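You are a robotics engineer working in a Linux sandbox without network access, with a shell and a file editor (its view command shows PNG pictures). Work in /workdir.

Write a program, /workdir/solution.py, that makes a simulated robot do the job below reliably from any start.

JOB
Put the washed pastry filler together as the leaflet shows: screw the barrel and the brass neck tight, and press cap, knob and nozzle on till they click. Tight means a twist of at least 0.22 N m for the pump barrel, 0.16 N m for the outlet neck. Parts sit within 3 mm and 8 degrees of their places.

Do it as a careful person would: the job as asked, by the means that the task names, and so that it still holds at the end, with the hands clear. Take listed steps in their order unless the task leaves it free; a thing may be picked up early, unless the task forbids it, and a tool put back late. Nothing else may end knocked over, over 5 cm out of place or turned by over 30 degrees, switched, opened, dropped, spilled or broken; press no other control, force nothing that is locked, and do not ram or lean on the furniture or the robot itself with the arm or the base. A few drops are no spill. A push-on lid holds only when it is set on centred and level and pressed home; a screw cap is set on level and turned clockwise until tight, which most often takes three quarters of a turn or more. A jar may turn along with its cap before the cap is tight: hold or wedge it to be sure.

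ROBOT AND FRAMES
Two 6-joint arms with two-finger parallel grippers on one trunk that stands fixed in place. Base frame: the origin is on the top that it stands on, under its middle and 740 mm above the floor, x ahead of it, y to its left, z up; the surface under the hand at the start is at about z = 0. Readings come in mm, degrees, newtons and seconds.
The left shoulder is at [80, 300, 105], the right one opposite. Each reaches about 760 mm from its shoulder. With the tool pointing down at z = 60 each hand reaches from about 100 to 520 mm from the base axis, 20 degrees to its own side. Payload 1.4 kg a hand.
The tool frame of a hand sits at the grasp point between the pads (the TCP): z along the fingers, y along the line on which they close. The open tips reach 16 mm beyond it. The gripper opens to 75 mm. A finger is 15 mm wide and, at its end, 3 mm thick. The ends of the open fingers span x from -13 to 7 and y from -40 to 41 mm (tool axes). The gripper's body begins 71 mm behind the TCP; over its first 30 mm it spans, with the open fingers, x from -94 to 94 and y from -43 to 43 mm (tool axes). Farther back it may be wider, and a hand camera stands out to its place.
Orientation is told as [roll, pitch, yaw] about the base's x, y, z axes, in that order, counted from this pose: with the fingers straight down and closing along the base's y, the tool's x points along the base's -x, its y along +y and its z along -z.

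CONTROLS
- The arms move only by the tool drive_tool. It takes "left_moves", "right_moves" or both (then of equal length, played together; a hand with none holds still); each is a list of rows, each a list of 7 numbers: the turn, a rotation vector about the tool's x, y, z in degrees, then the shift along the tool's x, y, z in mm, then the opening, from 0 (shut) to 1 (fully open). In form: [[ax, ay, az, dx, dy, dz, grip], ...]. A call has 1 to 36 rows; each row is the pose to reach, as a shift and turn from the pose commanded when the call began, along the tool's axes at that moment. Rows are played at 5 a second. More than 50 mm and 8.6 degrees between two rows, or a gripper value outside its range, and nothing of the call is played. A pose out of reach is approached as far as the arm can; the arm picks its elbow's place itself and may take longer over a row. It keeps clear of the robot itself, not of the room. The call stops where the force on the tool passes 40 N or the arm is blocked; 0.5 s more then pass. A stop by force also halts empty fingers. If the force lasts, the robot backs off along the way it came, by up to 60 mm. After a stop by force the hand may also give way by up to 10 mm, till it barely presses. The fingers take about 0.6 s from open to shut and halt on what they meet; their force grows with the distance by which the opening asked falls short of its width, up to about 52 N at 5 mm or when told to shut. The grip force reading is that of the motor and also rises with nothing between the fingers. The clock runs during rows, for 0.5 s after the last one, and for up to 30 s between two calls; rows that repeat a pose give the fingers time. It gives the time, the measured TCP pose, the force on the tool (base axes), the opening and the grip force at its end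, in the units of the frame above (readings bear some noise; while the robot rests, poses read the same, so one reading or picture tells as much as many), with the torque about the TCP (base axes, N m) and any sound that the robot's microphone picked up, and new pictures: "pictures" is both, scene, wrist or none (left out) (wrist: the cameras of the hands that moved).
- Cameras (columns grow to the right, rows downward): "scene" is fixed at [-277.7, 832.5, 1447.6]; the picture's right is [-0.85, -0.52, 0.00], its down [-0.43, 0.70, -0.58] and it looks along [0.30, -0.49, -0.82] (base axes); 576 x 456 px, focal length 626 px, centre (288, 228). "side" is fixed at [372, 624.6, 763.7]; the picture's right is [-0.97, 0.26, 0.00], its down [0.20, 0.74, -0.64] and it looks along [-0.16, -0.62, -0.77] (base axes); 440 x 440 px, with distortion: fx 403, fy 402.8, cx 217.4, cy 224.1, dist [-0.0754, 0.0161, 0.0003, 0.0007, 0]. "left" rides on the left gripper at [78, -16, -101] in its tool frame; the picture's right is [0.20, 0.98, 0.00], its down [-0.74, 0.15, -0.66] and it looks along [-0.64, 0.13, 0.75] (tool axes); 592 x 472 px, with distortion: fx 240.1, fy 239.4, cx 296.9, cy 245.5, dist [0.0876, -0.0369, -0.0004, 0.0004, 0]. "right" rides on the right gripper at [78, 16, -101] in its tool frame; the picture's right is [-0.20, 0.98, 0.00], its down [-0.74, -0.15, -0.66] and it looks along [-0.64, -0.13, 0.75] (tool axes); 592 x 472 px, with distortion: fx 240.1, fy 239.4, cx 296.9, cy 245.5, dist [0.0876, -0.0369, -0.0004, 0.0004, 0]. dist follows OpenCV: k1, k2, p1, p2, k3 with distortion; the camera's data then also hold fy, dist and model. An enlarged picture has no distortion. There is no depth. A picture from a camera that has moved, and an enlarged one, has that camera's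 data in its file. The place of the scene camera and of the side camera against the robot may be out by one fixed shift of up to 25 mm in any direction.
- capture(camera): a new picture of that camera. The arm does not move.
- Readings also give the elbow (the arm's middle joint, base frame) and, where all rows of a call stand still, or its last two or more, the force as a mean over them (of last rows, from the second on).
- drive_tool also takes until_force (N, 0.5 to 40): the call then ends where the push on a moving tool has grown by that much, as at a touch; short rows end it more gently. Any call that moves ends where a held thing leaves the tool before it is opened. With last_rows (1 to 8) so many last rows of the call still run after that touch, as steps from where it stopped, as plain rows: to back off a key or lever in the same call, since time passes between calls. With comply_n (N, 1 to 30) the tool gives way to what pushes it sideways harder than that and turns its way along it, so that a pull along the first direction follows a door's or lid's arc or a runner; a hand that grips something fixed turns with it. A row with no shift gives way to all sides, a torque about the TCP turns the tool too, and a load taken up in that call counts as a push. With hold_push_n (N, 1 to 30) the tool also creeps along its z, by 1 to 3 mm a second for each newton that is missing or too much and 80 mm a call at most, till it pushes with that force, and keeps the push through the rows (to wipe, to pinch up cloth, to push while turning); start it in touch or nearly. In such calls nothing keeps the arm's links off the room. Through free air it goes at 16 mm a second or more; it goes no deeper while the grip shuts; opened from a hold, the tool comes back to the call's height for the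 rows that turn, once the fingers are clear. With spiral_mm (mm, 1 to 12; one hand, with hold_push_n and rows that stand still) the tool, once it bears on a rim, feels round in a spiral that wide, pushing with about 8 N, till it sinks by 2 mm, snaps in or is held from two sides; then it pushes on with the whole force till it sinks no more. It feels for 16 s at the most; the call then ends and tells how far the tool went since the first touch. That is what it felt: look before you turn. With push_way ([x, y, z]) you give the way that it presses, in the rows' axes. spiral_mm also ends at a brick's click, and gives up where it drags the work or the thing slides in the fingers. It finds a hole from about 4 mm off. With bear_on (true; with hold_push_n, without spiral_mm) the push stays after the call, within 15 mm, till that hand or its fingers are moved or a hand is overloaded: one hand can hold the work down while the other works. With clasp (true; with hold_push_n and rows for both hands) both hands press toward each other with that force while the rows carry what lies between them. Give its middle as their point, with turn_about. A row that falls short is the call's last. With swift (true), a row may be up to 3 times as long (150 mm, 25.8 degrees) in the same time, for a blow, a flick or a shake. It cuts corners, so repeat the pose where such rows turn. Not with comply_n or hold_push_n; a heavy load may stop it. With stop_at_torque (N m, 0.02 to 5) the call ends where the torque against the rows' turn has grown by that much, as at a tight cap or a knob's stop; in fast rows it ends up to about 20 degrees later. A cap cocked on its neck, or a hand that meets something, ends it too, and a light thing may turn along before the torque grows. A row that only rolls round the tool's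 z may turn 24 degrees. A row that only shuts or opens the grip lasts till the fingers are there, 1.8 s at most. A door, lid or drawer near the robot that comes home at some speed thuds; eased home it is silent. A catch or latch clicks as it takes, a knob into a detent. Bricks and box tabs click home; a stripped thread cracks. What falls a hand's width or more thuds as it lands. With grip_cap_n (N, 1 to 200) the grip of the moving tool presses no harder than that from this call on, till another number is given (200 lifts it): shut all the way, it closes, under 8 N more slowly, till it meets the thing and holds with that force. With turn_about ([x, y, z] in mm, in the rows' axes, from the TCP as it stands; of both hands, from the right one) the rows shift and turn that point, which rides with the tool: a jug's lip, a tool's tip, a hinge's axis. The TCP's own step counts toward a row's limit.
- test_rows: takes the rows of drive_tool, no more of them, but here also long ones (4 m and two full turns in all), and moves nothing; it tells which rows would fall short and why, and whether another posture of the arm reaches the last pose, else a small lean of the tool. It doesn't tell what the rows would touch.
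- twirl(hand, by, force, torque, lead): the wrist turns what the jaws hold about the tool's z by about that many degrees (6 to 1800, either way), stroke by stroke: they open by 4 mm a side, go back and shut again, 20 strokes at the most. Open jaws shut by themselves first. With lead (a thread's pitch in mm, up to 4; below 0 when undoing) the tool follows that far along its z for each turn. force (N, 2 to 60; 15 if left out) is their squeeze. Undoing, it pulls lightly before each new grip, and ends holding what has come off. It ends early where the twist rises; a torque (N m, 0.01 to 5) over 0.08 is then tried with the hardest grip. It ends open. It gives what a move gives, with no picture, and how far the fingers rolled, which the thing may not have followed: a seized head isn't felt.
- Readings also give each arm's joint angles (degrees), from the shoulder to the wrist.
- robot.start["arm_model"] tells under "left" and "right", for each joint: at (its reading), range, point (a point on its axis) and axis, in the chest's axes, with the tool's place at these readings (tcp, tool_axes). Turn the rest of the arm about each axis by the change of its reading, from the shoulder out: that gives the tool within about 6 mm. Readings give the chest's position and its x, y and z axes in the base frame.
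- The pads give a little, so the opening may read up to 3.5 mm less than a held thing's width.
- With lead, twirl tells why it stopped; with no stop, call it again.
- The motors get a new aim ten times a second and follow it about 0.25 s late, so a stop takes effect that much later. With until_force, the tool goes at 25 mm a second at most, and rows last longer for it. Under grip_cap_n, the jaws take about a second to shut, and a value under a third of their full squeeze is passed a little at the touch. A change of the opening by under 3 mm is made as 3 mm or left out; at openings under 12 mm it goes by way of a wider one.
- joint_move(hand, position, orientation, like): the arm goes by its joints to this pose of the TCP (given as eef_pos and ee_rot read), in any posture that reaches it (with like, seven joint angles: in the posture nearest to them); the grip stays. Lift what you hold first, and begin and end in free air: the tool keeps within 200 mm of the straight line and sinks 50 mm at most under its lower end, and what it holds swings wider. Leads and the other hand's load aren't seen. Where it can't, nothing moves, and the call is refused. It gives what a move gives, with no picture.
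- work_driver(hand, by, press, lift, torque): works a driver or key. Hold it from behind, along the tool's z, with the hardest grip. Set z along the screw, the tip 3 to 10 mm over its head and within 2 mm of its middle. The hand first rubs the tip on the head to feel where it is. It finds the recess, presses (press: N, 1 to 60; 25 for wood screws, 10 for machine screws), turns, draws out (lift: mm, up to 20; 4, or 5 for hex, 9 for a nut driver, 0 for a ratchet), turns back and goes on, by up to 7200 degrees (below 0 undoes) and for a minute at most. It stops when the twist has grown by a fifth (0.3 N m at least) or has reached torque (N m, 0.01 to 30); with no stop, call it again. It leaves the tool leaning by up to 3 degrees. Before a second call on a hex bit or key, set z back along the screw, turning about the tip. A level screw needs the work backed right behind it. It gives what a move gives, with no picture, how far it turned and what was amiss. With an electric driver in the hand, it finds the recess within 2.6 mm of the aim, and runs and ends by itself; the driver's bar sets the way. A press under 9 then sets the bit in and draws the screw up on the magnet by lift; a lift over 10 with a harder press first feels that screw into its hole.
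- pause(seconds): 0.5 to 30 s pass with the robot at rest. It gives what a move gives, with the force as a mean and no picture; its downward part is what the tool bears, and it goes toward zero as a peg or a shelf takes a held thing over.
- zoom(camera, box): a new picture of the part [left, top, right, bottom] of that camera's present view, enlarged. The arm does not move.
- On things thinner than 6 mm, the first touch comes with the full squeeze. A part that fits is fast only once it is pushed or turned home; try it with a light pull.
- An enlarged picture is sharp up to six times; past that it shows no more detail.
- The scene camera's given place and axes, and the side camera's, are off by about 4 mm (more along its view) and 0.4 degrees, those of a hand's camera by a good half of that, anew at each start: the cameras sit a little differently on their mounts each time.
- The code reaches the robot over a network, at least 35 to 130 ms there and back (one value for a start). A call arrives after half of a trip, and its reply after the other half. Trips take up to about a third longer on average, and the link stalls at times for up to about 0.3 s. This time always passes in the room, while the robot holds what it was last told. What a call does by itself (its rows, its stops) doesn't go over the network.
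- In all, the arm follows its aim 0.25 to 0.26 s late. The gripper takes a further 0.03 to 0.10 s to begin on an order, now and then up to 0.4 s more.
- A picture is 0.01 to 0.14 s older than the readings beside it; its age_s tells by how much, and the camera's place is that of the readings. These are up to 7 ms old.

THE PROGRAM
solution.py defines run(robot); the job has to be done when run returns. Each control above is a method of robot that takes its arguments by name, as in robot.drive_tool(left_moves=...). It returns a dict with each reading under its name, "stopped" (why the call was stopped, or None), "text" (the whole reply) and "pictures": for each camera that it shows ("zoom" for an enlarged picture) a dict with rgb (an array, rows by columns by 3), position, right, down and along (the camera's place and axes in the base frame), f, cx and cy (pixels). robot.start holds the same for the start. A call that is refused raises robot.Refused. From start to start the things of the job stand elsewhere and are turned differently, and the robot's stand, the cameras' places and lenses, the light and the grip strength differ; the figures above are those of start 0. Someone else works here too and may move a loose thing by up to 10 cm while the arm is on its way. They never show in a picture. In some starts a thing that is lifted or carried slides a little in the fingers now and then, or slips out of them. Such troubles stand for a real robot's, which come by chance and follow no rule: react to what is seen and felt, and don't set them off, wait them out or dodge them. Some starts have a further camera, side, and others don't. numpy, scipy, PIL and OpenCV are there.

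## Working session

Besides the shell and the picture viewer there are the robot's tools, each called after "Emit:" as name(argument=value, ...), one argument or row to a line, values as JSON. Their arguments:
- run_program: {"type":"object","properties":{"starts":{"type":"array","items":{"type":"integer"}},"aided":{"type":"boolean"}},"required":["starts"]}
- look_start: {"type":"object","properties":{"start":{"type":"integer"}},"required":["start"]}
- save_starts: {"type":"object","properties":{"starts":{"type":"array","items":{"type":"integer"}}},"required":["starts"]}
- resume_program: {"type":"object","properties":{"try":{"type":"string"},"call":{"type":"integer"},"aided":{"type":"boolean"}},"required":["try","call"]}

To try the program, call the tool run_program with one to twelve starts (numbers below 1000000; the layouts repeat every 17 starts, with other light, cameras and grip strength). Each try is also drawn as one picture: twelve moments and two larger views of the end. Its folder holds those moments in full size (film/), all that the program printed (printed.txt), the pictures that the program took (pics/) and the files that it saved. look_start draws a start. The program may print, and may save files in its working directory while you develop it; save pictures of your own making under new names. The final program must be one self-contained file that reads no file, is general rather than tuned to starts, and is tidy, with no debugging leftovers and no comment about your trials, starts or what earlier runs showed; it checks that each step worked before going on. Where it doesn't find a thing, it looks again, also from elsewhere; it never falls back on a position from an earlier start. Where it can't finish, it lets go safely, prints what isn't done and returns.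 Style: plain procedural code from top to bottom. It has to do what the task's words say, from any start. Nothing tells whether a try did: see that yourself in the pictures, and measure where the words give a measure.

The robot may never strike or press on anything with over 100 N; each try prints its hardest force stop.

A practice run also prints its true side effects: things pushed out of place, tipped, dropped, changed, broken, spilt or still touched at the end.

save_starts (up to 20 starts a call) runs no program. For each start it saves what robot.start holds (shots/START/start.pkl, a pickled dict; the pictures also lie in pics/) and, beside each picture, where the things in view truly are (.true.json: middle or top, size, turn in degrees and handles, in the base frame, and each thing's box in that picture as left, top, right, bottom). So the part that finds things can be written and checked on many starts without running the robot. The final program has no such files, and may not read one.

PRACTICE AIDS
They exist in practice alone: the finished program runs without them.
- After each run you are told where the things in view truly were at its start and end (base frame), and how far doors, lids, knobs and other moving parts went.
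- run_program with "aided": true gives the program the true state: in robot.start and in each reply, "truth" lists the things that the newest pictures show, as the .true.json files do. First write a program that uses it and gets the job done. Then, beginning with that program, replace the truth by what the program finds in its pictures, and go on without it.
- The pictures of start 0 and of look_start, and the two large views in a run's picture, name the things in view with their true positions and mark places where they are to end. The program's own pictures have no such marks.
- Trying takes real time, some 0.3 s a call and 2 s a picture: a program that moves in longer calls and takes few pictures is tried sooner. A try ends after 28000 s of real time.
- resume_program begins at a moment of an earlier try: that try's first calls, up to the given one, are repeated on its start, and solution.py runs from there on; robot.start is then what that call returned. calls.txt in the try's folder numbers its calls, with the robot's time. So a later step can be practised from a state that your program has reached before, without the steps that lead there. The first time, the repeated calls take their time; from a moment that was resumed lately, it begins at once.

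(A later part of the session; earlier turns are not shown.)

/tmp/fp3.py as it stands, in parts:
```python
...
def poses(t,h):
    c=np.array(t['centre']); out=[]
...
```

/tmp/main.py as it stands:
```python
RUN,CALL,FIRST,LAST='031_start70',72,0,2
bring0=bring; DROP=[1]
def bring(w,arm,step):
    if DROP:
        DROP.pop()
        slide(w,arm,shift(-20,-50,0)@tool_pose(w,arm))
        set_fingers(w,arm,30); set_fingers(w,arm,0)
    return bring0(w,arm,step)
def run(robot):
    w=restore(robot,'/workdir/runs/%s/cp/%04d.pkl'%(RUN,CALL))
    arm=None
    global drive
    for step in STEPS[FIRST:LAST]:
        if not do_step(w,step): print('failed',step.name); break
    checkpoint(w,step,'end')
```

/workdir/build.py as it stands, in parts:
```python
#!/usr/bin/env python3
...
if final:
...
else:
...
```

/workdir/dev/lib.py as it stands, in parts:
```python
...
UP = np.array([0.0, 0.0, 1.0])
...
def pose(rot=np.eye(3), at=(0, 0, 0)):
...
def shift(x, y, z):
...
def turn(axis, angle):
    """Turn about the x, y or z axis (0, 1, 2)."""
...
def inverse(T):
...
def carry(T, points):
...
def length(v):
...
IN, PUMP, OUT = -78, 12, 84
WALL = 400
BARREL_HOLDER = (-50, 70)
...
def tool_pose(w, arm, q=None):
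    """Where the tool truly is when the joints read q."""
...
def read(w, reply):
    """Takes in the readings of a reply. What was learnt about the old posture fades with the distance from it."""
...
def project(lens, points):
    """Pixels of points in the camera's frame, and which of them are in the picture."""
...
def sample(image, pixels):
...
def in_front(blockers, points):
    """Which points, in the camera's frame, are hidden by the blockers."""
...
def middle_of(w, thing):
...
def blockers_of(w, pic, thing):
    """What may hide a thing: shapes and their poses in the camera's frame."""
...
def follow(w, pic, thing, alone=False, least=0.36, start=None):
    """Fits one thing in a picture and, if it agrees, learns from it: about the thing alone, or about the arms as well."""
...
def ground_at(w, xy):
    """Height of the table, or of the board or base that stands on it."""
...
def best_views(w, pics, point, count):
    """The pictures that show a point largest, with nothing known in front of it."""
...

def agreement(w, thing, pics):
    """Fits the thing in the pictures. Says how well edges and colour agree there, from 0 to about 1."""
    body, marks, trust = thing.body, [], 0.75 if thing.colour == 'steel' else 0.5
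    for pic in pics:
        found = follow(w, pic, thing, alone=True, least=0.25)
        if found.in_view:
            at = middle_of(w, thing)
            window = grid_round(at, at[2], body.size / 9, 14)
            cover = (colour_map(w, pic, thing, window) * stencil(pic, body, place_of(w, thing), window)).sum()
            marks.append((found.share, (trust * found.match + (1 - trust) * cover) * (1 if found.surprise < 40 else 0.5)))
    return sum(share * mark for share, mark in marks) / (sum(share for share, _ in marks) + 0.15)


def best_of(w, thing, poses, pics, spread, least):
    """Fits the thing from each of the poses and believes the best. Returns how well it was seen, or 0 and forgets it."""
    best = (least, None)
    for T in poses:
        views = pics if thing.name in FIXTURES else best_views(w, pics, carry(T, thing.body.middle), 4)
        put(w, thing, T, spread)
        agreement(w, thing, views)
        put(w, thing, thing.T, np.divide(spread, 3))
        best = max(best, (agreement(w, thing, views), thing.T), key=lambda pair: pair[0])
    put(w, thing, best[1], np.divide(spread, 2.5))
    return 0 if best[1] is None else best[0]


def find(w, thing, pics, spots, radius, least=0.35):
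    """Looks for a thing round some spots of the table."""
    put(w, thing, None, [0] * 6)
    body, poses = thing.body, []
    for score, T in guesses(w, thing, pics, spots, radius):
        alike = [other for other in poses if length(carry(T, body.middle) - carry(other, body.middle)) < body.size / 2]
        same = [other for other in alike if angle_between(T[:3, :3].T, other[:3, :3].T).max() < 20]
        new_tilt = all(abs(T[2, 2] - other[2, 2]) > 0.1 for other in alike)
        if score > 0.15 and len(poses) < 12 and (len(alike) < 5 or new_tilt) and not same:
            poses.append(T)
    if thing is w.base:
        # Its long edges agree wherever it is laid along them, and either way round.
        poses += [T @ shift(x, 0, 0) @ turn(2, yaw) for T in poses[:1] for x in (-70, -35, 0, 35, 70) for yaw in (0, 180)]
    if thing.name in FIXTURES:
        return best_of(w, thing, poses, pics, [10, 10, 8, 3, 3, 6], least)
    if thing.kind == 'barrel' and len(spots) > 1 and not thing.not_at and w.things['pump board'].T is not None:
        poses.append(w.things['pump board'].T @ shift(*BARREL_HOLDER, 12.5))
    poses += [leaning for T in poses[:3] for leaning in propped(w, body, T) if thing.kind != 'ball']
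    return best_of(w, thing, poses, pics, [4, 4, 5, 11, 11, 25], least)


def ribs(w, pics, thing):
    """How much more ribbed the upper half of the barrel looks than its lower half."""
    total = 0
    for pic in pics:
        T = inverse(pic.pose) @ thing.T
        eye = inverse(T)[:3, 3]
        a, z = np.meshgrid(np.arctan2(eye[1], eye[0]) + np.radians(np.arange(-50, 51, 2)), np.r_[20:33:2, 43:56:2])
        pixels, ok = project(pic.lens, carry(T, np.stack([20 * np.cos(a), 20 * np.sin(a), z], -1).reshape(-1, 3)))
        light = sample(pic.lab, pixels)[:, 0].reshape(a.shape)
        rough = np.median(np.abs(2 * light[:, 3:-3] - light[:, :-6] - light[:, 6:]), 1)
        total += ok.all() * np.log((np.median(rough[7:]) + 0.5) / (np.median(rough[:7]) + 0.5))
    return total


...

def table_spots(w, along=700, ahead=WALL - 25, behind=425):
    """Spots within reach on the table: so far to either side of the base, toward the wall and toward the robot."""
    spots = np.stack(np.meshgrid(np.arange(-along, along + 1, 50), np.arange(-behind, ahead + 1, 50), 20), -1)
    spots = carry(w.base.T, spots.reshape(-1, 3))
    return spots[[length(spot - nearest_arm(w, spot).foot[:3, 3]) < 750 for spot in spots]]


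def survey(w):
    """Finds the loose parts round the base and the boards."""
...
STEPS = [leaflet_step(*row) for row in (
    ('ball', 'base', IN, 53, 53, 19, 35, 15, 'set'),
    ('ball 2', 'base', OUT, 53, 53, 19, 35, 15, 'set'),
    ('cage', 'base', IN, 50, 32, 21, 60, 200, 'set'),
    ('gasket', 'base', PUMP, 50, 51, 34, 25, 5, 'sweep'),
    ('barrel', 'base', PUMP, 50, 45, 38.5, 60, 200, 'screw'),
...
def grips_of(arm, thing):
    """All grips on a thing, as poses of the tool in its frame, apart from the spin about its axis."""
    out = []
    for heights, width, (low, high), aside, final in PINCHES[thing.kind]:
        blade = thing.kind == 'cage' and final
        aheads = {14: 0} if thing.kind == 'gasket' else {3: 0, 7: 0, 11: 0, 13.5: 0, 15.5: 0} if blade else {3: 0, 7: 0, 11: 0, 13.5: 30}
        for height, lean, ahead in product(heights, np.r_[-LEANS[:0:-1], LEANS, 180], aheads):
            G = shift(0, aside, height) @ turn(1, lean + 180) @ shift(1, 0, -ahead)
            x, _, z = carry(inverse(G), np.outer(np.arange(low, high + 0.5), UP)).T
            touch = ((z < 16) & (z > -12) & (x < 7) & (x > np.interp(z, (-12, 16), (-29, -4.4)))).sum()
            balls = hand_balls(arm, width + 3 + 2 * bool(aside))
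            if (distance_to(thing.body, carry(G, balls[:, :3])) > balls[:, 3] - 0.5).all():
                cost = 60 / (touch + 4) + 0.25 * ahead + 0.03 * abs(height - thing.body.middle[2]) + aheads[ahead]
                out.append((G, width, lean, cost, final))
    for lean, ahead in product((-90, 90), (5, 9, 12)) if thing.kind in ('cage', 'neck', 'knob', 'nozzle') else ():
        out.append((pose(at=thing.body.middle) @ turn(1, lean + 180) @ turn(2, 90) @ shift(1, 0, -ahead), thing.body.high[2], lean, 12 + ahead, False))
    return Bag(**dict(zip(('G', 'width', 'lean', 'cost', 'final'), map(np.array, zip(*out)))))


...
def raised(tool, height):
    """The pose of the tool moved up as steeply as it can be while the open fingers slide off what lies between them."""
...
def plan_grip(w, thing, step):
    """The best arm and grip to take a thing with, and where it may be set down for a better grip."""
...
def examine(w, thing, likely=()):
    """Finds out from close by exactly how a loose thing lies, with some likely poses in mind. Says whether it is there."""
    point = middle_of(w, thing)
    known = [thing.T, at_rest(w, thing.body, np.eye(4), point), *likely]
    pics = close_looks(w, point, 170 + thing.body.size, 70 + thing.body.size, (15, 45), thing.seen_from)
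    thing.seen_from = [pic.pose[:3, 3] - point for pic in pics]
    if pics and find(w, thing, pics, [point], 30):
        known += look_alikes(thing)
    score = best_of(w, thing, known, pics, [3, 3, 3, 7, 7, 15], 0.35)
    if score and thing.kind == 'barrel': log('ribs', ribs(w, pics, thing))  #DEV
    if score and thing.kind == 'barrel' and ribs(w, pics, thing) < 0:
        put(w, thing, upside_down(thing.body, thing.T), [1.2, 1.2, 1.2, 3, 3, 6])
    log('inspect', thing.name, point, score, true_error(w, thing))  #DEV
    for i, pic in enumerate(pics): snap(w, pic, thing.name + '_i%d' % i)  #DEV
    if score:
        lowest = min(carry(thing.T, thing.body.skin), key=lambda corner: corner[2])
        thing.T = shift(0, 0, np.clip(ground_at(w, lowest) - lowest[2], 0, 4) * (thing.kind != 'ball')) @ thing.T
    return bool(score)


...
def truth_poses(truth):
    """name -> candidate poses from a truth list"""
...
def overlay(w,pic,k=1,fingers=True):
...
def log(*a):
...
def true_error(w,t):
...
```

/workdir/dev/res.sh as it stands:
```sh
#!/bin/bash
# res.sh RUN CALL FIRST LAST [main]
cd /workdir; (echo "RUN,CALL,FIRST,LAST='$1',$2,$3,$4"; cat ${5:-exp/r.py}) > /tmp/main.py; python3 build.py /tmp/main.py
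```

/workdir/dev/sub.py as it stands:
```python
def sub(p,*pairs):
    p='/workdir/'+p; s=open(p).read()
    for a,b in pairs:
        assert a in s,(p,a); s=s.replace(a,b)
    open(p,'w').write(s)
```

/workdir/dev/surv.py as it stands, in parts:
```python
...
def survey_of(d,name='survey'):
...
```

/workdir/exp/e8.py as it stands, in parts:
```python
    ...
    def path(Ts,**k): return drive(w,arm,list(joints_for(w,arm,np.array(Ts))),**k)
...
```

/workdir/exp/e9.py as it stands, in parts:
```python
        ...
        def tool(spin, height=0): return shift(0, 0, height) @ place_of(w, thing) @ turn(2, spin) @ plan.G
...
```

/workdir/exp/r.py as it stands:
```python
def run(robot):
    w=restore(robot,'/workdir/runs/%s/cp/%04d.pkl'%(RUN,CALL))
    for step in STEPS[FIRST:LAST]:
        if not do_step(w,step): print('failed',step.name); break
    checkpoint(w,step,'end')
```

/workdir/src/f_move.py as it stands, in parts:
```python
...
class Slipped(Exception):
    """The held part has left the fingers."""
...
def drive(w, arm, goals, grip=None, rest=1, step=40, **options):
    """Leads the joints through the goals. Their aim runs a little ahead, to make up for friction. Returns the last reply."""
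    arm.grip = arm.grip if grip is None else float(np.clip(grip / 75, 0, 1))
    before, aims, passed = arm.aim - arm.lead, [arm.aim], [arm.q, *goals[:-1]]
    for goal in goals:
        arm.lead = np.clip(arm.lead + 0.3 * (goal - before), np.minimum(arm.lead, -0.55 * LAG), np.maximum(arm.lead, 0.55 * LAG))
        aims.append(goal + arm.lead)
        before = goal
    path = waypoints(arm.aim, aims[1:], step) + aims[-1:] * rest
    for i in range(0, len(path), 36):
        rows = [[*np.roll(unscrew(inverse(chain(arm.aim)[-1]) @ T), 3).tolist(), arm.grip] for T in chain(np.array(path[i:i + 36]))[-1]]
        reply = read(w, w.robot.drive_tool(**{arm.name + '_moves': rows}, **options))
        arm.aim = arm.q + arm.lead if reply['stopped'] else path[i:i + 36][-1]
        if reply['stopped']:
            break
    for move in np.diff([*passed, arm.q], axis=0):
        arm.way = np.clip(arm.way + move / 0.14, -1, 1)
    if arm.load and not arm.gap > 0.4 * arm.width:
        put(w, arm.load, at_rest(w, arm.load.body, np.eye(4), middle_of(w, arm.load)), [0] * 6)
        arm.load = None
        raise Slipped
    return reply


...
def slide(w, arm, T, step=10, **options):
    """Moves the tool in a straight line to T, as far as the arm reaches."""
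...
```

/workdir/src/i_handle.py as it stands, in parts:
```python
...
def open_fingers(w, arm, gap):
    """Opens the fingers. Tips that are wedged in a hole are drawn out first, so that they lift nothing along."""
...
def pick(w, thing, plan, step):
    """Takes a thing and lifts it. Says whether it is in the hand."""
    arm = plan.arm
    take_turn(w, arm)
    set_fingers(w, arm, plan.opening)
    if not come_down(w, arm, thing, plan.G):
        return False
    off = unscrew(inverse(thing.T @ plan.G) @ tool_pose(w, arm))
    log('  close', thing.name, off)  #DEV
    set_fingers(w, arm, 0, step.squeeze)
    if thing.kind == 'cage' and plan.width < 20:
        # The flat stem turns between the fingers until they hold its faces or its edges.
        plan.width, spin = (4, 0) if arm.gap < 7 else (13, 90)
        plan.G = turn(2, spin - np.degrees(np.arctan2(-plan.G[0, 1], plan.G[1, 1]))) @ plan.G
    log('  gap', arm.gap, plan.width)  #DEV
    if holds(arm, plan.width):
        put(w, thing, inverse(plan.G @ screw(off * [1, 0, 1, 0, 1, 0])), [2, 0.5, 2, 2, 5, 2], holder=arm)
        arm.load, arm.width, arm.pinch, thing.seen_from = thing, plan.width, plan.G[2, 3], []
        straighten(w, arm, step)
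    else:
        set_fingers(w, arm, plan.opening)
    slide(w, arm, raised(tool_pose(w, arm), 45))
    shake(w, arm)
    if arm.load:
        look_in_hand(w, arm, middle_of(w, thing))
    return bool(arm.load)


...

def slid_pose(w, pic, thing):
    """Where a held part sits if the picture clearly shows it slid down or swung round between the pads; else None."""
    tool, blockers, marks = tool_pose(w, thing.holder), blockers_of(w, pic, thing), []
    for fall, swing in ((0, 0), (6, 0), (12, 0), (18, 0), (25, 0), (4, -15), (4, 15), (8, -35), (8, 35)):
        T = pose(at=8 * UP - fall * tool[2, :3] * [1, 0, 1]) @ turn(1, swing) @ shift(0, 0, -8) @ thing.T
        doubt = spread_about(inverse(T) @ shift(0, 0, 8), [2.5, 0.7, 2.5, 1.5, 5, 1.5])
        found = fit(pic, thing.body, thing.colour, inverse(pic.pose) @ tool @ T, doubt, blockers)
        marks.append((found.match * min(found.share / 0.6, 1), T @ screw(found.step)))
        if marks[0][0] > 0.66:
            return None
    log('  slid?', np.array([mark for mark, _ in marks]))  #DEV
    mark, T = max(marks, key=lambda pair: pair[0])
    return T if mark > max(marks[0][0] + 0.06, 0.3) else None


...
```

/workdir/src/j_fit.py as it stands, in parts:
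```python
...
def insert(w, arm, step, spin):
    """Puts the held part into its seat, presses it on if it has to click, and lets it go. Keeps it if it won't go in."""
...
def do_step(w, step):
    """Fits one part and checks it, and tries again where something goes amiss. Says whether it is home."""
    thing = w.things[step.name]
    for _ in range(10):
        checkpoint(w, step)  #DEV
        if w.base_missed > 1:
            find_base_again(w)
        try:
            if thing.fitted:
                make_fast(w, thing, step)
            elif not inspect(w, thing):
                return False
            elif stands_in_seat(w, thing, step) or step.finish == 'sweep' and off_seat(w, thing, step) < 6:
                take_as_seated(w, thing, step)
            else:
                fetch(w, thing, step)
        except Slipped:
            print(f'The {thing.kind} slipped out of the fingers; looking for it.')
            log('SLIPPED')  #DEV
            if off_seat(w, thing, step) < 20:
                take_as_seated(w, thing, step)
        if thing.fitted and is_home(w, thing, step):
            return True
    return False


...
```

```bash
cd /workdir; python3 - <<'E'
import sys; sys.path.insert(0,'dev')
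from sub import sub
sub('src/i_handle.py',("""    for fall, swing in ((0, 0), (6, 0), (12, 0), (18, 0), (25, 0), (4, -15), (4, 15), (8, -35), (8, 35)):
        T = pose(at=8 * UP - fall * tool[2, :3] * [1, 0, 1]) @ turn(1, swing) @ shift(0, 0, -8) @ thing.T
""","""    for fall, swing, spin in SLIPS + TWISTS * (thing.kind == 'cage'):
        T = pose(at=8 * UP - fall * tool[2, :3] * [1, 0, 1]) @ turn(1, swing) @ shift(0, 0, -8) @ thing.T @ turn(2, spin)
"""),("""def slid_pose(""","""# Ways in which a part may move between the pads: how far it falls, swings and spins about its own axis.
SLIPS = [(0, 0, 0), (6, 0, 0), (12, 0, 0), (18, 0, 0), (25, 0, 0), (4, -15, 0), (4, 15, 0), (8, -35, 0), (8, 35, 0)]
TWISTS = [(0, 0, -17), (0, 0, 17), (0, 0, 90)]


def slid_pose("""),
("""        arm.load, arm.width, arm.pinch, thing.seen_from = thing, plan.width, plan.G[2, 3], []
""","""        arm.load, arm.width, arm.pinch, thing.seen_from = thing, plan.width, plan.G[2, 3], []
        arm.empty = 0.4 * (4 if plan.width == 13 else plan.width)
"""))
sub('src/f_move.py',("not arm.gap > 0.4 * arm.width:","arm.gap < arm.empty:"),("        raise Slipped\n","        raise Slipped(arm)\n"))
sub('src/j_fit.py',("""        except Slipped:
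""","""        except Slipped as slip:
"""),("""            log('SLIPPED')  #DEV
""","""            log('SLIPPED')  #DEV
            arm = slip.args[0]
            open_fingers(w, arm, arm.width + 10)
            slide(w, arm, raised(tool_pose(w, arm), 30))
"""))
E
python3 build.py; cat > /tmp/a2.py <<'E'
import sys; sys.path.insert(0,'/workdir/dev')
from surv import *
fs=[]
for run,name in (('036_start95','search303'),('036_start95','search333'),('036_start95','search371')):
    w=survey_of(run,name); c=np.array(TRUE['barrel']['centre'],float); print(TRUE['barrel'],TRUE['base']['centre'],TRUE['leaflet']['centre'],w.base.T[:3,3])
    for i,p in enumerate(w.pics):
        px,ok=project(p.lens,carry(inverse(p.pose),c))
        if ok:
            im=overlay(w,p); cv2.circle(im,tuple(int(v) for v in px),45,(255,0,0),1); f='/tmp/w_%s_%d.jpg'%(name,i); cv2.imwrite(f,im[...,::-1]); fs.append(f)
print(fs); open('/tmp/fs','w').write(' '.join(fs[:6]))
E
export OMP_NUM_THREADS=1 OPENBLAS_NUM_THREADS=1; python3 /tmp/a2.py; python3 dev/mont.py /tmp/m.png 3 0.85 $(cat /tmp/fs); grep -l "barrel 0 170.* tilt 90" runs/0[23]*/log.txt | while read f; do echo $f $(grep "search barrel 0 170" $f | head -1); done
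```

```text
2074 lines
{'name': 'pump barrel', 'centre': [731.0, -182.0, 19.0], 'size': [40.0, 40.0, 75.0], 'yaw': -180.0, 'tilt': 90, 'foot_top_z': [-9.0, 47.0]} [345.0, 115.0, 25.0] [601.0, 128.0, 133.0] [335.02 118.84  -0.13]
{'name': 'pump barrel', 'centre': [731.0, -182.0, 19.0], 'size': [40.0, 40.0, 75.0], 'yaw': -180.0, 'tilt': 90, 'foot_top_z': [-9.0, 47.0]} [345.0, 115.0, 25.0] [601.0, 128.0, 133.0] [335.05 118.84  -0.13]
{'name': 'pump barrel', 'centre': [731.0, -182.0, 19.0], 'size': [40.0, 40.0, 75.0], 'yaw': -180.0, 'tilt': 90, 'foot_top_z': [-9.0, 47.0]} [345.0, 115.0, 25.0] [601.0, 128.0, 133.0] [334.94 118.86  -0.13]
['/tmp/w_search303_2.jpg', '/tmp/w_search303_5.jpg', '/tmp/w_search303_9.jpg', '/tmp/w_search371_2.jpg', '/tmp/w_search371_5.jpg', '/tmp/w_search371_9.jpg']
runs/035_start87/log.txt [317|658] search barrel 0 170 4 [ 724 -403 20] yaw -10 tilt 90
runs/036_start95/log.txt [277|515] search barrel 0 170 6 [ 731 -182 19] yaw -180 tilt 90
```

View /tmp/m.png

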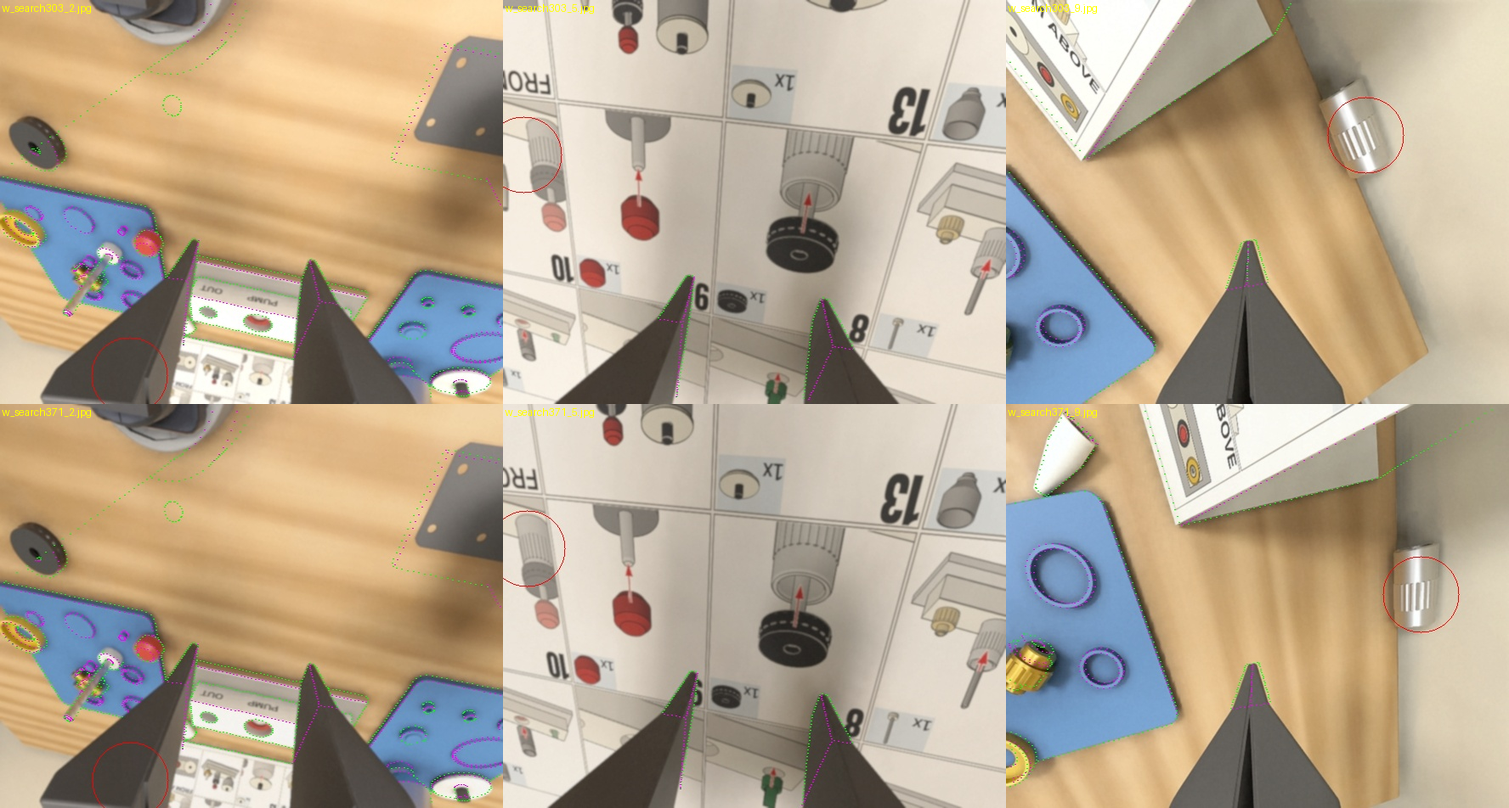

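```bash
cd /workdir; cat > /tmp/a3.py <<'E'
import sys; sys.path.insert(0,'/workdir/dev')
from surv import *
import lib
lib.log=lambda *a: print(*map(fmt,a))
for run,name in (('036_start95','search303'),('036_start95','search371'),('036_start95','search333'),('035_start87',None)):
    if name is None:
        name=sorted(os.path.basename(f)[:-4] for f in glob.glob('/workdir/runs/%s/search*.pkl'%run))
        print(name); name=name[1]
    w=survey_of(run,name); t=w.things['barrel']; t.T=None
    B=truth_poses([TRUE['base']])['base'][0]; c=carry(inverse(B),TRUE['barrel']['centre']); print(run,name,'true in base',c, w.base.T[:3,1])
    t0=time.time(); res=[]
    for x in range(-700,701,25):
        T=w.base.T@shift(x,386,19.5)@turn(1,90)@pose(at=-t.body.middle)
        views=best_views(w,w.pics,carry(T,t.body.middle),4)
        if not views: continue
        s=best_of(w,t,[T],w.pics,[4,4,5,11,11,25],0.01)
        res.append((round(s,2),x,len(views)))
    print(sorted(res)[::-1][:8],time.time()-t0)
w=survey_of('036_start95','search303'); t=w.things['barrel']
for x in (297,420,520,-300,-420):
  for wall in (404,406,408):
    lib.WALL=wall
    t.T=w.base.T@shift(x,386,19.3)@turn(1,90)@pose(at=-t.body.middle); t.tried=[]
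    print(x,wall,middle_of(w,t),end=' ')
    p=plan_grip(w,t,STEPS[4])
    if p: print('    tool z',(t.T@p.G)[:3,2],'closing',(t.T@p.G)[:3,1],p.opening)
E
export OMP_NUM_THREADS=1 OPENBLAS_NUM_THREADS=1; python3 /tmp/a3.py
```

```text
036_start95 search303 true in base [297. 386.  19.] [1.   0.01 0.  ]
[(np.float64(0.35), 300, 2), (np.float64(0.35), 225, 4), (np.float64(0.32), 375, 1), (np.float64(0.3), 325, 1), (np.float64(0.28), 350, 1), (np.float64(0.26), 250, 4), (np.float64(0.22), 550, 1), (np.float64(0.22), 275, 2)] 1.0780150890350342
036_start95 search371 true in base [297. 386.  19.] [1.   0.01 0.  ]
[(np.float64(0.37), 300, 2), (np.float64(0.36), 225, 3), (np.float64(0.32), 375, 1), (np.float64(0.29), 400, 2), (np.float64(0.28), 350, 1), (np.float64(0.28), 325, 2), (np.float64(0.27), 500, 2), (np.float64(0.27), 250, 3)] 1.2525405883789062
036_start95 search333 true in base [297. 386.  19.] [1.   0.01 0.  ]
[(np.float64(0.27), -525, 2), (np.float64(0.24), -550, 2), (np.float64(0.22), 550, 1), (np.float64(0.19), 575, 1), (np.float64(0.14), -575, 2), (np.float64(0.13), -600, 2), (np.float64(0.12), -625, 2), (np.float64(0.11), 600, 1)] 0.9815673828125
['search317', 'search337', 'search359', 'search393']
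035_start87 search337 true in base [318. 379.  20.] [1.   0.01 0.  ]
[(np.float64(0.45), -300, 2), (np.float64(0.26), -375, 1), (np.float64(0.25), 325, 2), (np.float64(0.25), 250, 2), (np.float64(0.25), -325, 1), (np.float64(0.23), -350, 1), (np.float64(0.22), 400, 1), (np.float64(0.2), -400, 1)] 0.7314379215240479
297 404 [ 724.46 -173.63   19.44] plan barrel left lean -165 G [-1.9 0.0 51.1] first inf last inf onward inf 0
297 406 [ 724.46 -173.63   19.44] plan barrel right lean -90 G [-13.5 0.0 49.0] first 161.13 last inf onward 37.14 47
    tool z [ 0.71  0.01 -0.71] closing [0.71 0.01 0.71] 47
297 408 [ 724.46 -173.63   19.44] plan barrel right lean -90 G [-13.5 0.0 49.0] first 123.31 last inf onward 37.14 47
    tool z [ 0.67  0.01 -0.74] closing [0.74 0.01 0.67] 47
420 404 [ 725.9  -296.62   19.43] plan barrel left lean -165 G [-1.9 0.0 51.1] first inf last inf onward inf 0
420 406 [ 725.9  -296.62   19.43] plan barrel right lean -90 G [-13.5 0.0 34.0] first 160.59 last inf onward 37.12 47
    tool z [ 0.71  0.01 -0.71] closing [0.71 0.01 0.71] 47
420 408 [ 725.9  -296.62   19.43] plan barrel right lean -90 G [-13.5 0.0 34.0] first 122.25 last inf onward 37.12 47
    tool z [ 0.67  0.01 -0.74] closing [0.74 0.01 0.67] 47
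520 404 [ 727.07 -396.61   19.41] plan barrel left lean -165 G [-1.9 0.0 51.1] first inf last inf onward inf 0
520 406 [ 727.07 -396.61   19.41] plan barrel right lean -90 G [-13.5 0.0 14.0] first 163.39 last inf onward 37.12 47
    tool z [ 0.71  0.01 -0.71] closing [0.71 0.01 0.71] 47
520 408 [ 727.07 -396.61   19.41] plan barrel right lean 90 G [13.5 0.0 36.0] first 123.83 last inf onward 41.83 47
    tool z [ 0.67  0.01 -0.74] closing [-0.74 -0.01 -0.67] 47
-300 404 [717.47 423.33  19.53] plan barrel left lean -165 G [-1.9 0.0 51.1] first inf last inf onward inf 0
-300 406 [717.47 423.33  19.53] plan barrel left lean -165 G [-1.9 0.0 51.1] first inf last inf onward inf 0
-300 408 [717.47 423.33  19.53] plan barrel left lean -165 G [-1.9 0.0 51.1] first inf last inf onward inf 0
-420 404 [716.06 543.32  19.54] plan barrel left lean -165 G [-1.9 0.0 51.1] first inf last inf onward inf 0
-420 406 [716.06 543.32  19.54] plan barrel left lean -90 G [-13.5 0.0 61.0] first 159.29 last inf onward 37.56 47
    tool z [ 0.71  0.01 -0.71] closing [0.71 0.01 0.71] 47
-420 408 [716.06 543.32  19.54] plan barrel left lean -90 G [-13.5 0.0 61.0] first 124.17 last inf onward 37.56 47
    tool z [ 0.67  0.01 -0.74] closing [0.74 0.01 0.67] 47
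```

```bash
cd /workdir; grep -n "barrel" runs/035_start87/log.txt | sed -n '8,40p' | cut -c1-140; cat > /tmp/a4.py <<'E'
import sys; sys.path.insert(0,'/workdir/dev')
from surv import *
import lib
fs=[]
for run,name,x in (('036_start95','search303',300),('036_start95','search371',300),('035_start87','search337',318),('035_start87','search337',-300)):
    w=survey_of(run,name); t=w.things['barrel']; t.T=None
    T=w.base.T@shift(x,384,19.5)@turn(1,90)@pose(at=-t.body.middle)
    s=best_of(w,t,[T],w.pics,[6,6,6,8,8,25],0.01)
    for p in best_views(w,w.pics,carry(T,t.body.middle),4):
        f=follow(w,p,t,alone=True,least=.1); print(run,x,s,f.match,f.share,p.marks,carry(inverse(w.base.T),middle_of(w,t)))
        if f.share>.3:
            px=project(p.lens,carry(inverse(p.pose),middle_of(w,t)))[0]*2; im=overlay(w,p,2); im=cv2.getRectSubPix(im,(400,400),tuple(px)); fn='/tmp/w%d.jpg'%len(fs); fs.append(fn); cv2.imwrite(fn,im[...,::-1])
open('/tmp/fs','w').write(' '.join(fs[:8]))
E
export OMP_NUM_THREADS=1 OPENBLAS_NUM_THREADS=1; python3 /tmp/a4.py; python3 dev/mont.py /tmp/m.png 4 0.9 $(cat /tmp/fs)
```

```text
223:[305|641] == CP 305 barrel 
224:[309|647] inspect barrel [462.3 -307.0 31.6] 0 None
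225:[317|658] search barrel 0 170 4 [ 724 -403   20] yaw -10 tilt 90
226:[337|695] search barrel 140 400 9 [ 724 -403   20] yaw -10 tilt 90
227:[359|739] search barrel 370 2000 10 [ 724 -403   20] yaw -10 tilt 90
228:[363|749] inspect barrel [641.2 -691.9 24.6] 0 None
229:[367|757] inspect barrel [641.2 -691.9 24.6] 0 None
230:[371|765] inspect barrel [641.2 -691.9 24.6] 0 None
231:[393|804] search barrel 0 400 10 [ 724 -403   20] yaw -10 tilt 90
232:[397|816] inspect barrel [731.8 -402.7 17.8] 0 None
233:[401|826] inspect barrel [731.8 -402.7 17.8] 0 None
234:[405|836] inspect barrel [731.8 -402.7 17.8] 0 None
036_start95 300 0.35973233824189305 0.4842754357708761 1 1 [298.05 387.04  13.04]
036_start95 300 0.35973233824189305 0 0 0 [298.05 387.04  13.04]
036_start95 300 0.36630614336529016 0.5171225851178867 1 1 [297.78 388.55  15.2 ]
036_start95 300 0.36630614336529016 0 0 0 [297.78 388.55  15.2 ]
035_start87 318 0.26707232540204995 0.31160931781164636 1 0 [321.81 387.04  14.82]
035_start87 318 0.26707232540204995 0 0 0 [321.81 387.04  14.82]
035_start87 -300 0.44573648776493874 0.5486226765940284 0.6951219512195121 3 [-301.98  383.87   18.67]
035_start87 -300 0.44573648776493874 0 0 3 [-301.98  383.87   18.67]
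```

View /tmp/m.png

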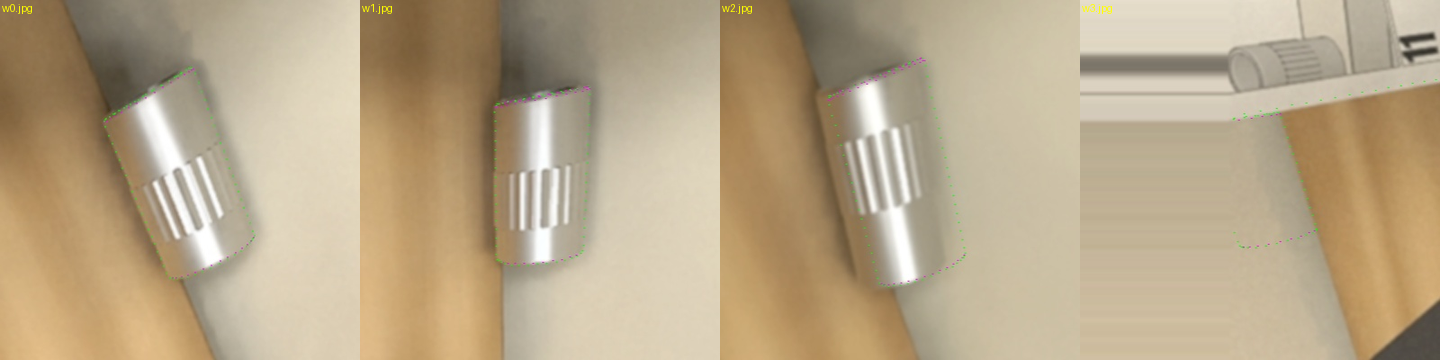

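```bash
cd /workdir; cp dev/lib.py /tmp/lib_old.py; python3 - <<'E'
import sys; sys.path.insert(0,'dev')
from sub import sub
s=open('src/d_see.py').read()
i=s.index('def ribs(w, pics, thing):')
s=s[:i].rstrip()+'\n\n\n'
s=s.replace('''def agreement(w, thing, pics):''','''def ribs(pics, barrel):
    """How much more ribbed the upper half of a barrel at this pose looks than its lower half."""
    total = 0
    for pic in pics:
        T = inverse(pic.pose) @ barrel
        eye = inverse(T)[:3, 3]
        a, z = np.meshgrid(np.arctan2(eye[1], eye[0]) + np.radians(np.arange(-50, 51, 2)), np.r_[20:33:2, 43:56:2])
        pixels, ok = project(pic.lens, carry(T, np.stack([20 * np.cos(a), 20 * np.sin(a), z], -1).reshape(-1, 3)))
        light = sample(pic.lab, pixels)[:, 0].reshape(a.shape)
        rough = np.median(np.abs(2 * light[:, 3:-3] - light[:, :-6] - light[:, 6:]), 1)
        total += ok.all() * np.log((np.median(rough[7:]) + 0.5) / (np.median(rough[:7]) + 0.5))
    return total


def along_wall(w, thing, pics, spots, radius):
    """Poses near the spots in which the barrel may lie along the wall. It is as grey as that, so its ribs have to tell."""
    marks = []
    for x in range(-700, 700, 6):
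        at = carry(w.base.T, [x, WALL - 20, 20])
        if np.abs(np.array(spots) - at)[:, :2].max(1).min() < radius:
            T = pose(w.base.T[:3, :3], at) @ turn(1, 90) @ pose(at=-thing.body.middle)
            clear = [pic for pic in best_views(w, pics, at, 9) if not in_front(blockers_of(w, pic, thing), carry(inverse(pic.pose), [at]))[0]]
            marks.append((ribs(clear[:3], T), T))
    marks.sort(key=lambda pair: pair[0])
    return [T for mark, T in marks[:2] + marks[-2:] if abs(mark) > 0.5]


def agreement(w, thing, pics):''')
open('src/d_see.py','w').write(s)
sub('src/d_see.py',("""            marks.append((found.share, (trust""","""            if thing.kind == 'barrel':
                cover = np.clip(abs(ribs([pic], thing.T)) - 0.4, cover, 1)
            marks.append((found.share, (trust"""),
("""        best = max(best, (agreement(w, thing, views), thing.T), key=lambda pair: pair[0])
""","""        score = agreement(w, thing, views)
        if score > best[0] and all(length(middle_of(w, thing) - place) > 25 for place in thing.not_at):
            best = score, thing.T
"""),
("""    if thing.kind == 'barrel' and len(spots) > 1 and not thing.not_at and w.things['pump board'].T is not None:
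        poses.append(w.things['pump board'].T @ shift(*BARREL_HOLDER, 12.5))
""","""    if thing.kind == 'barrel' and len(spots) > 1 and w.things['pump board'].T is not None:
        poses.append(w.things['pump board'].T @ shift(*BARREL_HOLDER, 12.5))
    if thing.kind == 'barrel':
        poses += along_wall(w, thing, pics, spots, radius)
"""))
sub('src/i_handle.py',("ribs(w, pics, thing)","ribs(pics, thing.T)"),
("""        lowest = min(carry(thing.T, thing.body.skin), key=lambda corner: corner[2])
        thing.T = shift(0, 0, np.clip(ground_at(w, lowest) - lowest[2], 0, 4) * (thing.kind != 'ball')) @ thing.T
""","""        corners = carry(thing.T, thing.body.skin)
        lowest, toward_wall = corners[corners[:, 2].argmin()], w.base.T[:3, 1]
        sunk = np.clip(ground_at(w, lowest) - lowest[2], 0, 4) * (thing.kind != 'ball')
        beyond = np.clip(((corners - w.base.T[:3, 3]) @ toward_wall).max() - WALL, 0, 6)
        thing.T = pose(at=sunk * UP - beyond * toward_wall) @ thing.T
"""))
sub('src/b_shapes.py',("WALL = 400","WALL = 406"))
sub('src/g_survey.py',("ahead=WALL - 25","ahead=375"))
sub('src/h_plan.py',("""        aheads = {14: 0} if thing.kind == 'gasket' else {3: 0, 7: 0, 11: 0, 13.5: 0, 15.5: 0} if blade else {3: 0, 7: 0, 11: 0, 13.5: 30}
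""","""        aheads = {14: 0} if thing.kind == 'gasket' else {3: 0, 7: 0, 11: 0, 13.5: 0, 15.5: 0} if blade else {3: 0, 7: 0, 11: 0, 13.5: 30}
        if thing.kind == 'barrel' and not final:
            aheads[16] = 60
"""))
E
python3 build.py; cat > /tmp/a5.py <<'E'
import sys; sys.path.insert(0,'/workdir/dev')
from surv import *
import lib
lib.log=lambda *a: print(*map(fmt,a))
for f in sorted(glob.glob('/workdir/runs/0[23]*/search*.pkl')):
    run,name=f.split('/')[-2],os.path.basename(f)[:-4]
    try: w=survey_of(run,name)
    except Exception as e: continue
    t=w.things['barrel']
    if t.T is not None or not w.pics: continue
    t0=time.time(); t.tried=[1]
    s=find(w,t,w.pics,table_spots(w),40,0.3)
    print(run,name,'%.2f'%s,true_error(w,t),TRUE['barrel']['centre'],'%.0f s'%(time.time()-t0))
w=survey_of('036_start95','search303'); t=w.things['barrel']
for x in (297,420,520,-300,-420):
    t.T=w.base.T@shift(x,386,20)@turn(1,90)@pose(at=-t.body.middle); t.tried=[]
    print(x,middle_of(w,t),end=' ')
    p=plan_grip(w,t,STEPS[4])
    if p: print('    tool z',(t.T@p.G)[:3,2],'closing',(t.T@p.G)[:3,1],p.opening)
E
export OMP_NUM_THREADS=1 OPENBLAS_NUM_THREADS=1; python3 /tmp/a5.py
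```

```text
2098 lines
035_start84 search114 0.50 [-407.8  208.9   21.3] tilt 12/90 [362.0, -334.0, 20.0] 2 s
035_start84 search138 0.37 [  73.5 -470.9   -1.5] tilt 97/90 [362.0, -334.0, 20.0] 3 s
035_start87 search317 0.51 [-1.   2.8 -4.6] tilt 93/90 [724.0, -403.0, 20.0] 1 s
035_start87 search337 0.41 [ 3.7 10.7  1.5] tilt 84/90 [724.0, -403.0, 20.0] 2 s
035_start87 search359 0.34 [290.6 -91.4   4.8] tilt 88/90 [724.0, -403.0, 20.0] 2 s
035_start87 search393 0.54 [ 2.9  5.7 -3.8] tilt 92/90 [724.0, -403.0, 20.0] 2 s
036_start95 search277 0.46 [1.3 0.6 1.6] tilt 87/90 [731.0, -182.0, 19.0] 2 s
036_start95 search303 0.52 [ 0.5  4.8 -3.8] tilt 89/90 [731.0, -182.0, 19.0] 3 s
036_start95 search333 0.42 [-781.6 -815.6    3.6] tilt 96/90 [731.0, -182.0, 19.0] 2 s
036_start95 search371 0.55 [ 0.5  1.4 -2.3] tilt 88/90 [731.0, -182.0, 19.0] 3 s
297 [ 724.46 -173.63   20.14] plan barrel right lean -90 G [-13.5 0.0 49.0] first 138.17 last inf onward 37.14 47
    tool z [ 0.71  0.01 -0.71] closing [0.71 0.01 0.71] 47
420 [ 725.9  -296.62   20.13] plan barrel right lean -90 G [-16.0 0.0 34.0] first 136.63 last inf onward 36.88 47
    tool z [ 0.71  0.01 -0.71] closing [0.71 0.01 0.71] 47
520 [ 727.07 -396.61   20.11] plan barrel right lean -90 G [-16.0 0.0 14.0] first 138.80 last inf onward 36.88 47
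    tool z [ 0.71  0.01 -0.71] closing [0.71 0.01 0.71] 47
-300 [717.47 423.33  20.23] plan barrel left lean -114 G [-14.2 0.0 27.6] first 177.84 last inf onward 38.40 47
    tool z [ 0.65 -0.4  -0.65] closing [0.71 0.01 0.71] 47
-420 [716.06 543.32  20.24] plan barrel left lean -90 G [-13.5 0.0 61.0] first 140.17 last inf onward 37.56 47
    tool z [ 0.71  0.01 -0.71] closing [0.71 0.01 0.71] 47
```

```bash
cd /workdir; mkdir -p /tmp/old; cp /tmp/lib_old.py /tmp/old/lib.py; cat > /tmp/a6.py <<'E'
import sys; sys.path.insert(0,'/workdir/dev')
if sys.argv[1]=='old': sys.path.insert(0,'/tmp/old')
from surv import *
import lib
bad=0; ss=[]
for f in sorted(glob.glob('/workdir/runs/0[23][0-9]*/survey.pkl'))+glob.glob('/workdir/runs/035_start84/search*.pkl'):
    run,name=f.split('/')[-2],os.path.basename(f)[:-4]
    if int(run[:3])<26: continue
    w=survey_of(run,name); t=w.things['barrel']
    if name=='survey':
        B=truth_poses([TRUE['base']])['base'][0]
        for n in ('hopper','cover','knob','neck','collar','cap'):
            if n in TRUE: w.things[n].T=w.base.T@inverse(B)@truth_poses([TRUE[n]])[n][0] if TRUE[n]['tilt']%180<3 else None
        s=find(w,t,w.pics,table_spots(w,450,200,250),50,0.3)
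    else:
        t.tried=[1]; s=find(w,t,w.pics,table_spots(w),40,0.3)
    B=truth_poses([TRUE['base']])['base'][0]
    e=99 if t.T is None else length(carry(inverse(w.base.T),middle_of(w,t))-carry(inverse(B),TRUE['barrel']['centre']))
    ss.append(s)
    if e>8 or name!='survey': bad+=e>8; print(run,name,'%.2f'%s,true_error(w,t),TRUE['barrel']['centre'])
print(sys.argv[1],bad,len(ss),np.percentile(ss,[0,10,50]))
E
export OMP_NUM_THREADS=1 OPENBLAS_NUM_THREADS=1; python3 /tmp/a6.py old > /tmp/o1 & python3 /tmp/a6.py new > /tmp/o2; wait; cat /tmp/o1 /tmp/o2
```

```text
031_start78 survey 0.51 [ 0.2 -2.5 -7.7] tilt 4/0 [410.0, -105.0, 50.0]
035_start84 survey 0.33 [ 106.5 -189.7   17.2] tilt 7/90 [362.0, -334.0, 20.0]
035_start84 search138 0.33 [-754.4   60.5    6.2] tilt 93/90 [362.0, -334.0, 20.0]
035_start84 search114 0.45 [-544.6  -20.5    2. ] tilt 73/90 [362.0, -334.0, 20.0]
old 4 56 [0.33 0.45 0.56]
031_start67 survey 0.55 [-8.6  0.3 -2.1] tilt 90/90 [362.0, -334.0, 20.0]
031_start78 survey 0.53 [ 0.2 -2.5 -7.7] tilt 4/0 [410.0, -105.0, 50.0]
035_start84 survey 0.33 [ 106.5 -189.7   17.2] tilt 7/90 [362.0, -334.0, 20.0]
035_start84 search138 0.37 [  73.5 -470.9   -1.5] tilt 97/90 [362.0, -334.0, 20.0]
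035_start84 search114 0.50 [-407.8  208.9   21.3] tilt 12/90 [362.0, -334.0, 20.0]
new 5 56 [0.33 0.48 0.59]
```

```bash
cd /workdir; grep -h "^\[[0-9|]*\] barrel " runs/0[23]*_start{16,33,50,67,84}/log.txt 2>/dev/null; cat > /tmp/a7.py <<'E'
import sys; sys.path.insert(0,'/workdir/dev')
from surv import *
fs=[]
for run,name in (('035_start84','survey'),('035_start84','search114'),('036_start84','survey')):
    w=survey_of(run,name); B=truth_poses([TRUE['base']])['base'][0]; c=carry(w.base.T@inverse(B),TRUE['barrel']['centre']); print(run,TRUE['base']['centre'],w.base.T[:3,3],w.base.T[:3,0])
    for i,p in enumerate(best_views(w,w.pics,c,3)):
        px,ok=project(p.lens,carry(inverse(p.pose),c))
        im=overlay(w,p); cv2.circle(im,tuple(int(v) for v in px),45,(255,0,0),1); f='/tmp/w%d.jpg'%len(fs); cv2.imwrite(f,im[...,::-1]); fs.append(f)
open('/tmp/fs','w').write(' '.join(fs[:9]))
E
export OMP_NUM_THREADS=1 OPENBLAS_NUM_THREADS=1; python3 /tmp/a7.py; python3 dev/mont.py /tmp/m.png 3 0.6 $(cat /tmp/fs)
```

```text
[60|224] barrel 0.55 [ 0.9 -0.1 -1.4] tilt 88/90
[60|208] barrel 0.55 [ 0.6  0.  -1.6] tilt 88/90
[66|183] barrel 0.43 [-8.6  0.3 -2. ] tilt 90/90
[66|161] barrel 0 None
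[66|166] barrel 0.49 [ 1.2 -1.   1.9] tilt 98/90
035_start84 [345.0, -185.0, 25.0] [ 350.78 -210.5    -0.01] [ 0.02 -1.    0.  ]
035_start84 [345.0, -185.0, 25.0] [ 345.72 -212.54   -0.02] [ 0.02 -1.   -0.  ]
036_start84 [345.0, -185.0, 25.0] [ 346.47 -181.69   -0.05] [ 0.01 -1.    0.  ]
```

View /tmp/m.png

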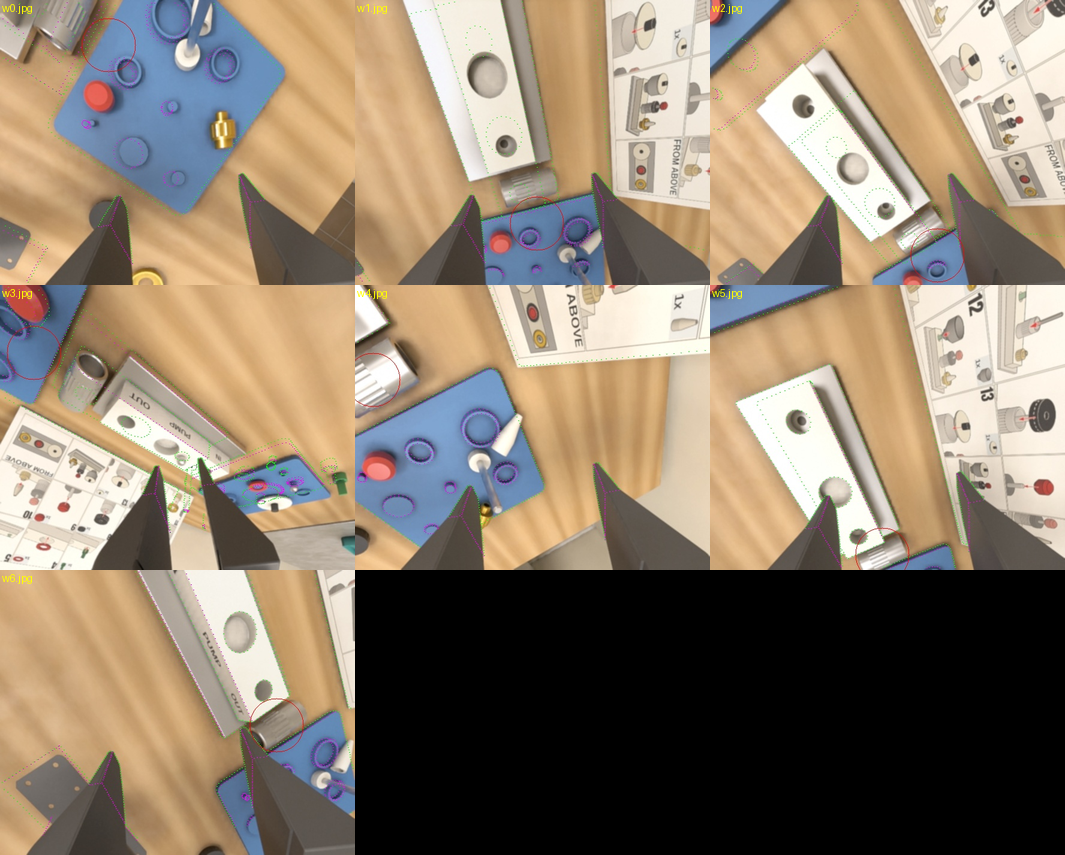

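```bash
cd /workdir; dev/res.sh 036_start95 259 4 5
```

```text
2105 lines
```

Emit:
resume_program(
  try="036_start95",
  call=259,
  aided=true,
)

```text
start 95: the program ran to its end; ended at 834 s after 175 calls; force stops 1, the hardest at 47 N; side effects: none; picture: runs/037_start95/film.png
truly, at the start (base frame, mm): valve ball middle [268.0, 306.0, 27.0], turned -89.0 degrees; valve ball middle [268.0, 356.0, 27.0], turned -89.0 degrees; valve cage middle [203.0, 499.0, 10.0], turned -117.0 degrees; hopper middle [423.0, 342.0, 56.0], turned -89.0 degrees; hopper cover middle [429.0, 445.0, 27.0], turned 20.0 degrees; gasket middle [328.0, 317.0, 23.0], turned -89.0 degrees; piston middle [299.0, -118.0, 70.0], turned 55.0 degrees; drip collar middle [289.0, -244.0, 19.0], turned -96.0 degrees; pump barrel middle [410.0, -105.0, 50.0], turned 90.0 degrees; barrel cap middle [163.0, -166.0, 8.0], turned -100.0 degrees; plunger knob middle [259.0, -54.0, 25.0], turned -105.0 degrees; outlet neck middle [353.0, -164.0, 28.0], turned 125.0 degrees; nozzle middle [439.0, -30.0, 9.0], turned 97.0 degrees; hopper board middle [353.0, 377.0, 12.0], turned -89.0 degrees; pump board middle [340.0, -155.0, 11.0], turned -90.0 degrees; pastry filler base middle [345.0, 115.0, 25.0], turned -90.0 degrees
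truly, at the end (base frame, mm): valve ball middle [345.0, 31.0, 27.0], turned -116.0 degrees; valve ball middle [345.0, 193.0, 27.0], turned -153.0 degrees; valve cage middle [346.0, 193.0, 44.0], turned 153.0 degrees; hopper middle [423.0, 342.0, 56.0], turned -89.0 degrees; hopper cover middle [429.0, 445.0, 27.0], turned 20.0 degrees; gasket middle [345.0, 102.0, 37.0], turned -50.0 degrees; piston middle [299.0, -118.0, 70.0], turned 55.0 degrees; drip collar middle [289.0, -244.0, 19.0], turned -96.0 degrees; pump barrel middle [345.0, 103.0, 76.0], turned -83.0 degrees; barrel cap middle [163.0, -166.0, 8.0], turned -100.0 degrees; plunger knob middle [259.0, -54.0, 25.0], turned -105.0 degrees; outlet neck middle [356.0, -169.0, 27.0], turned -54.0 degrees; nozzle middle [439.0, -30.0, 9.0], turned 97.0 degrees; pastry filler base middle [345.0, 115.0, 25.0], turned -90.0 degrees; hopper board middle [353.0, 377.0, 12.0], turned -89.0 degrees; filler leaflet middle [601.0, 128.0, 133.0], turned -89.0 degrees
```

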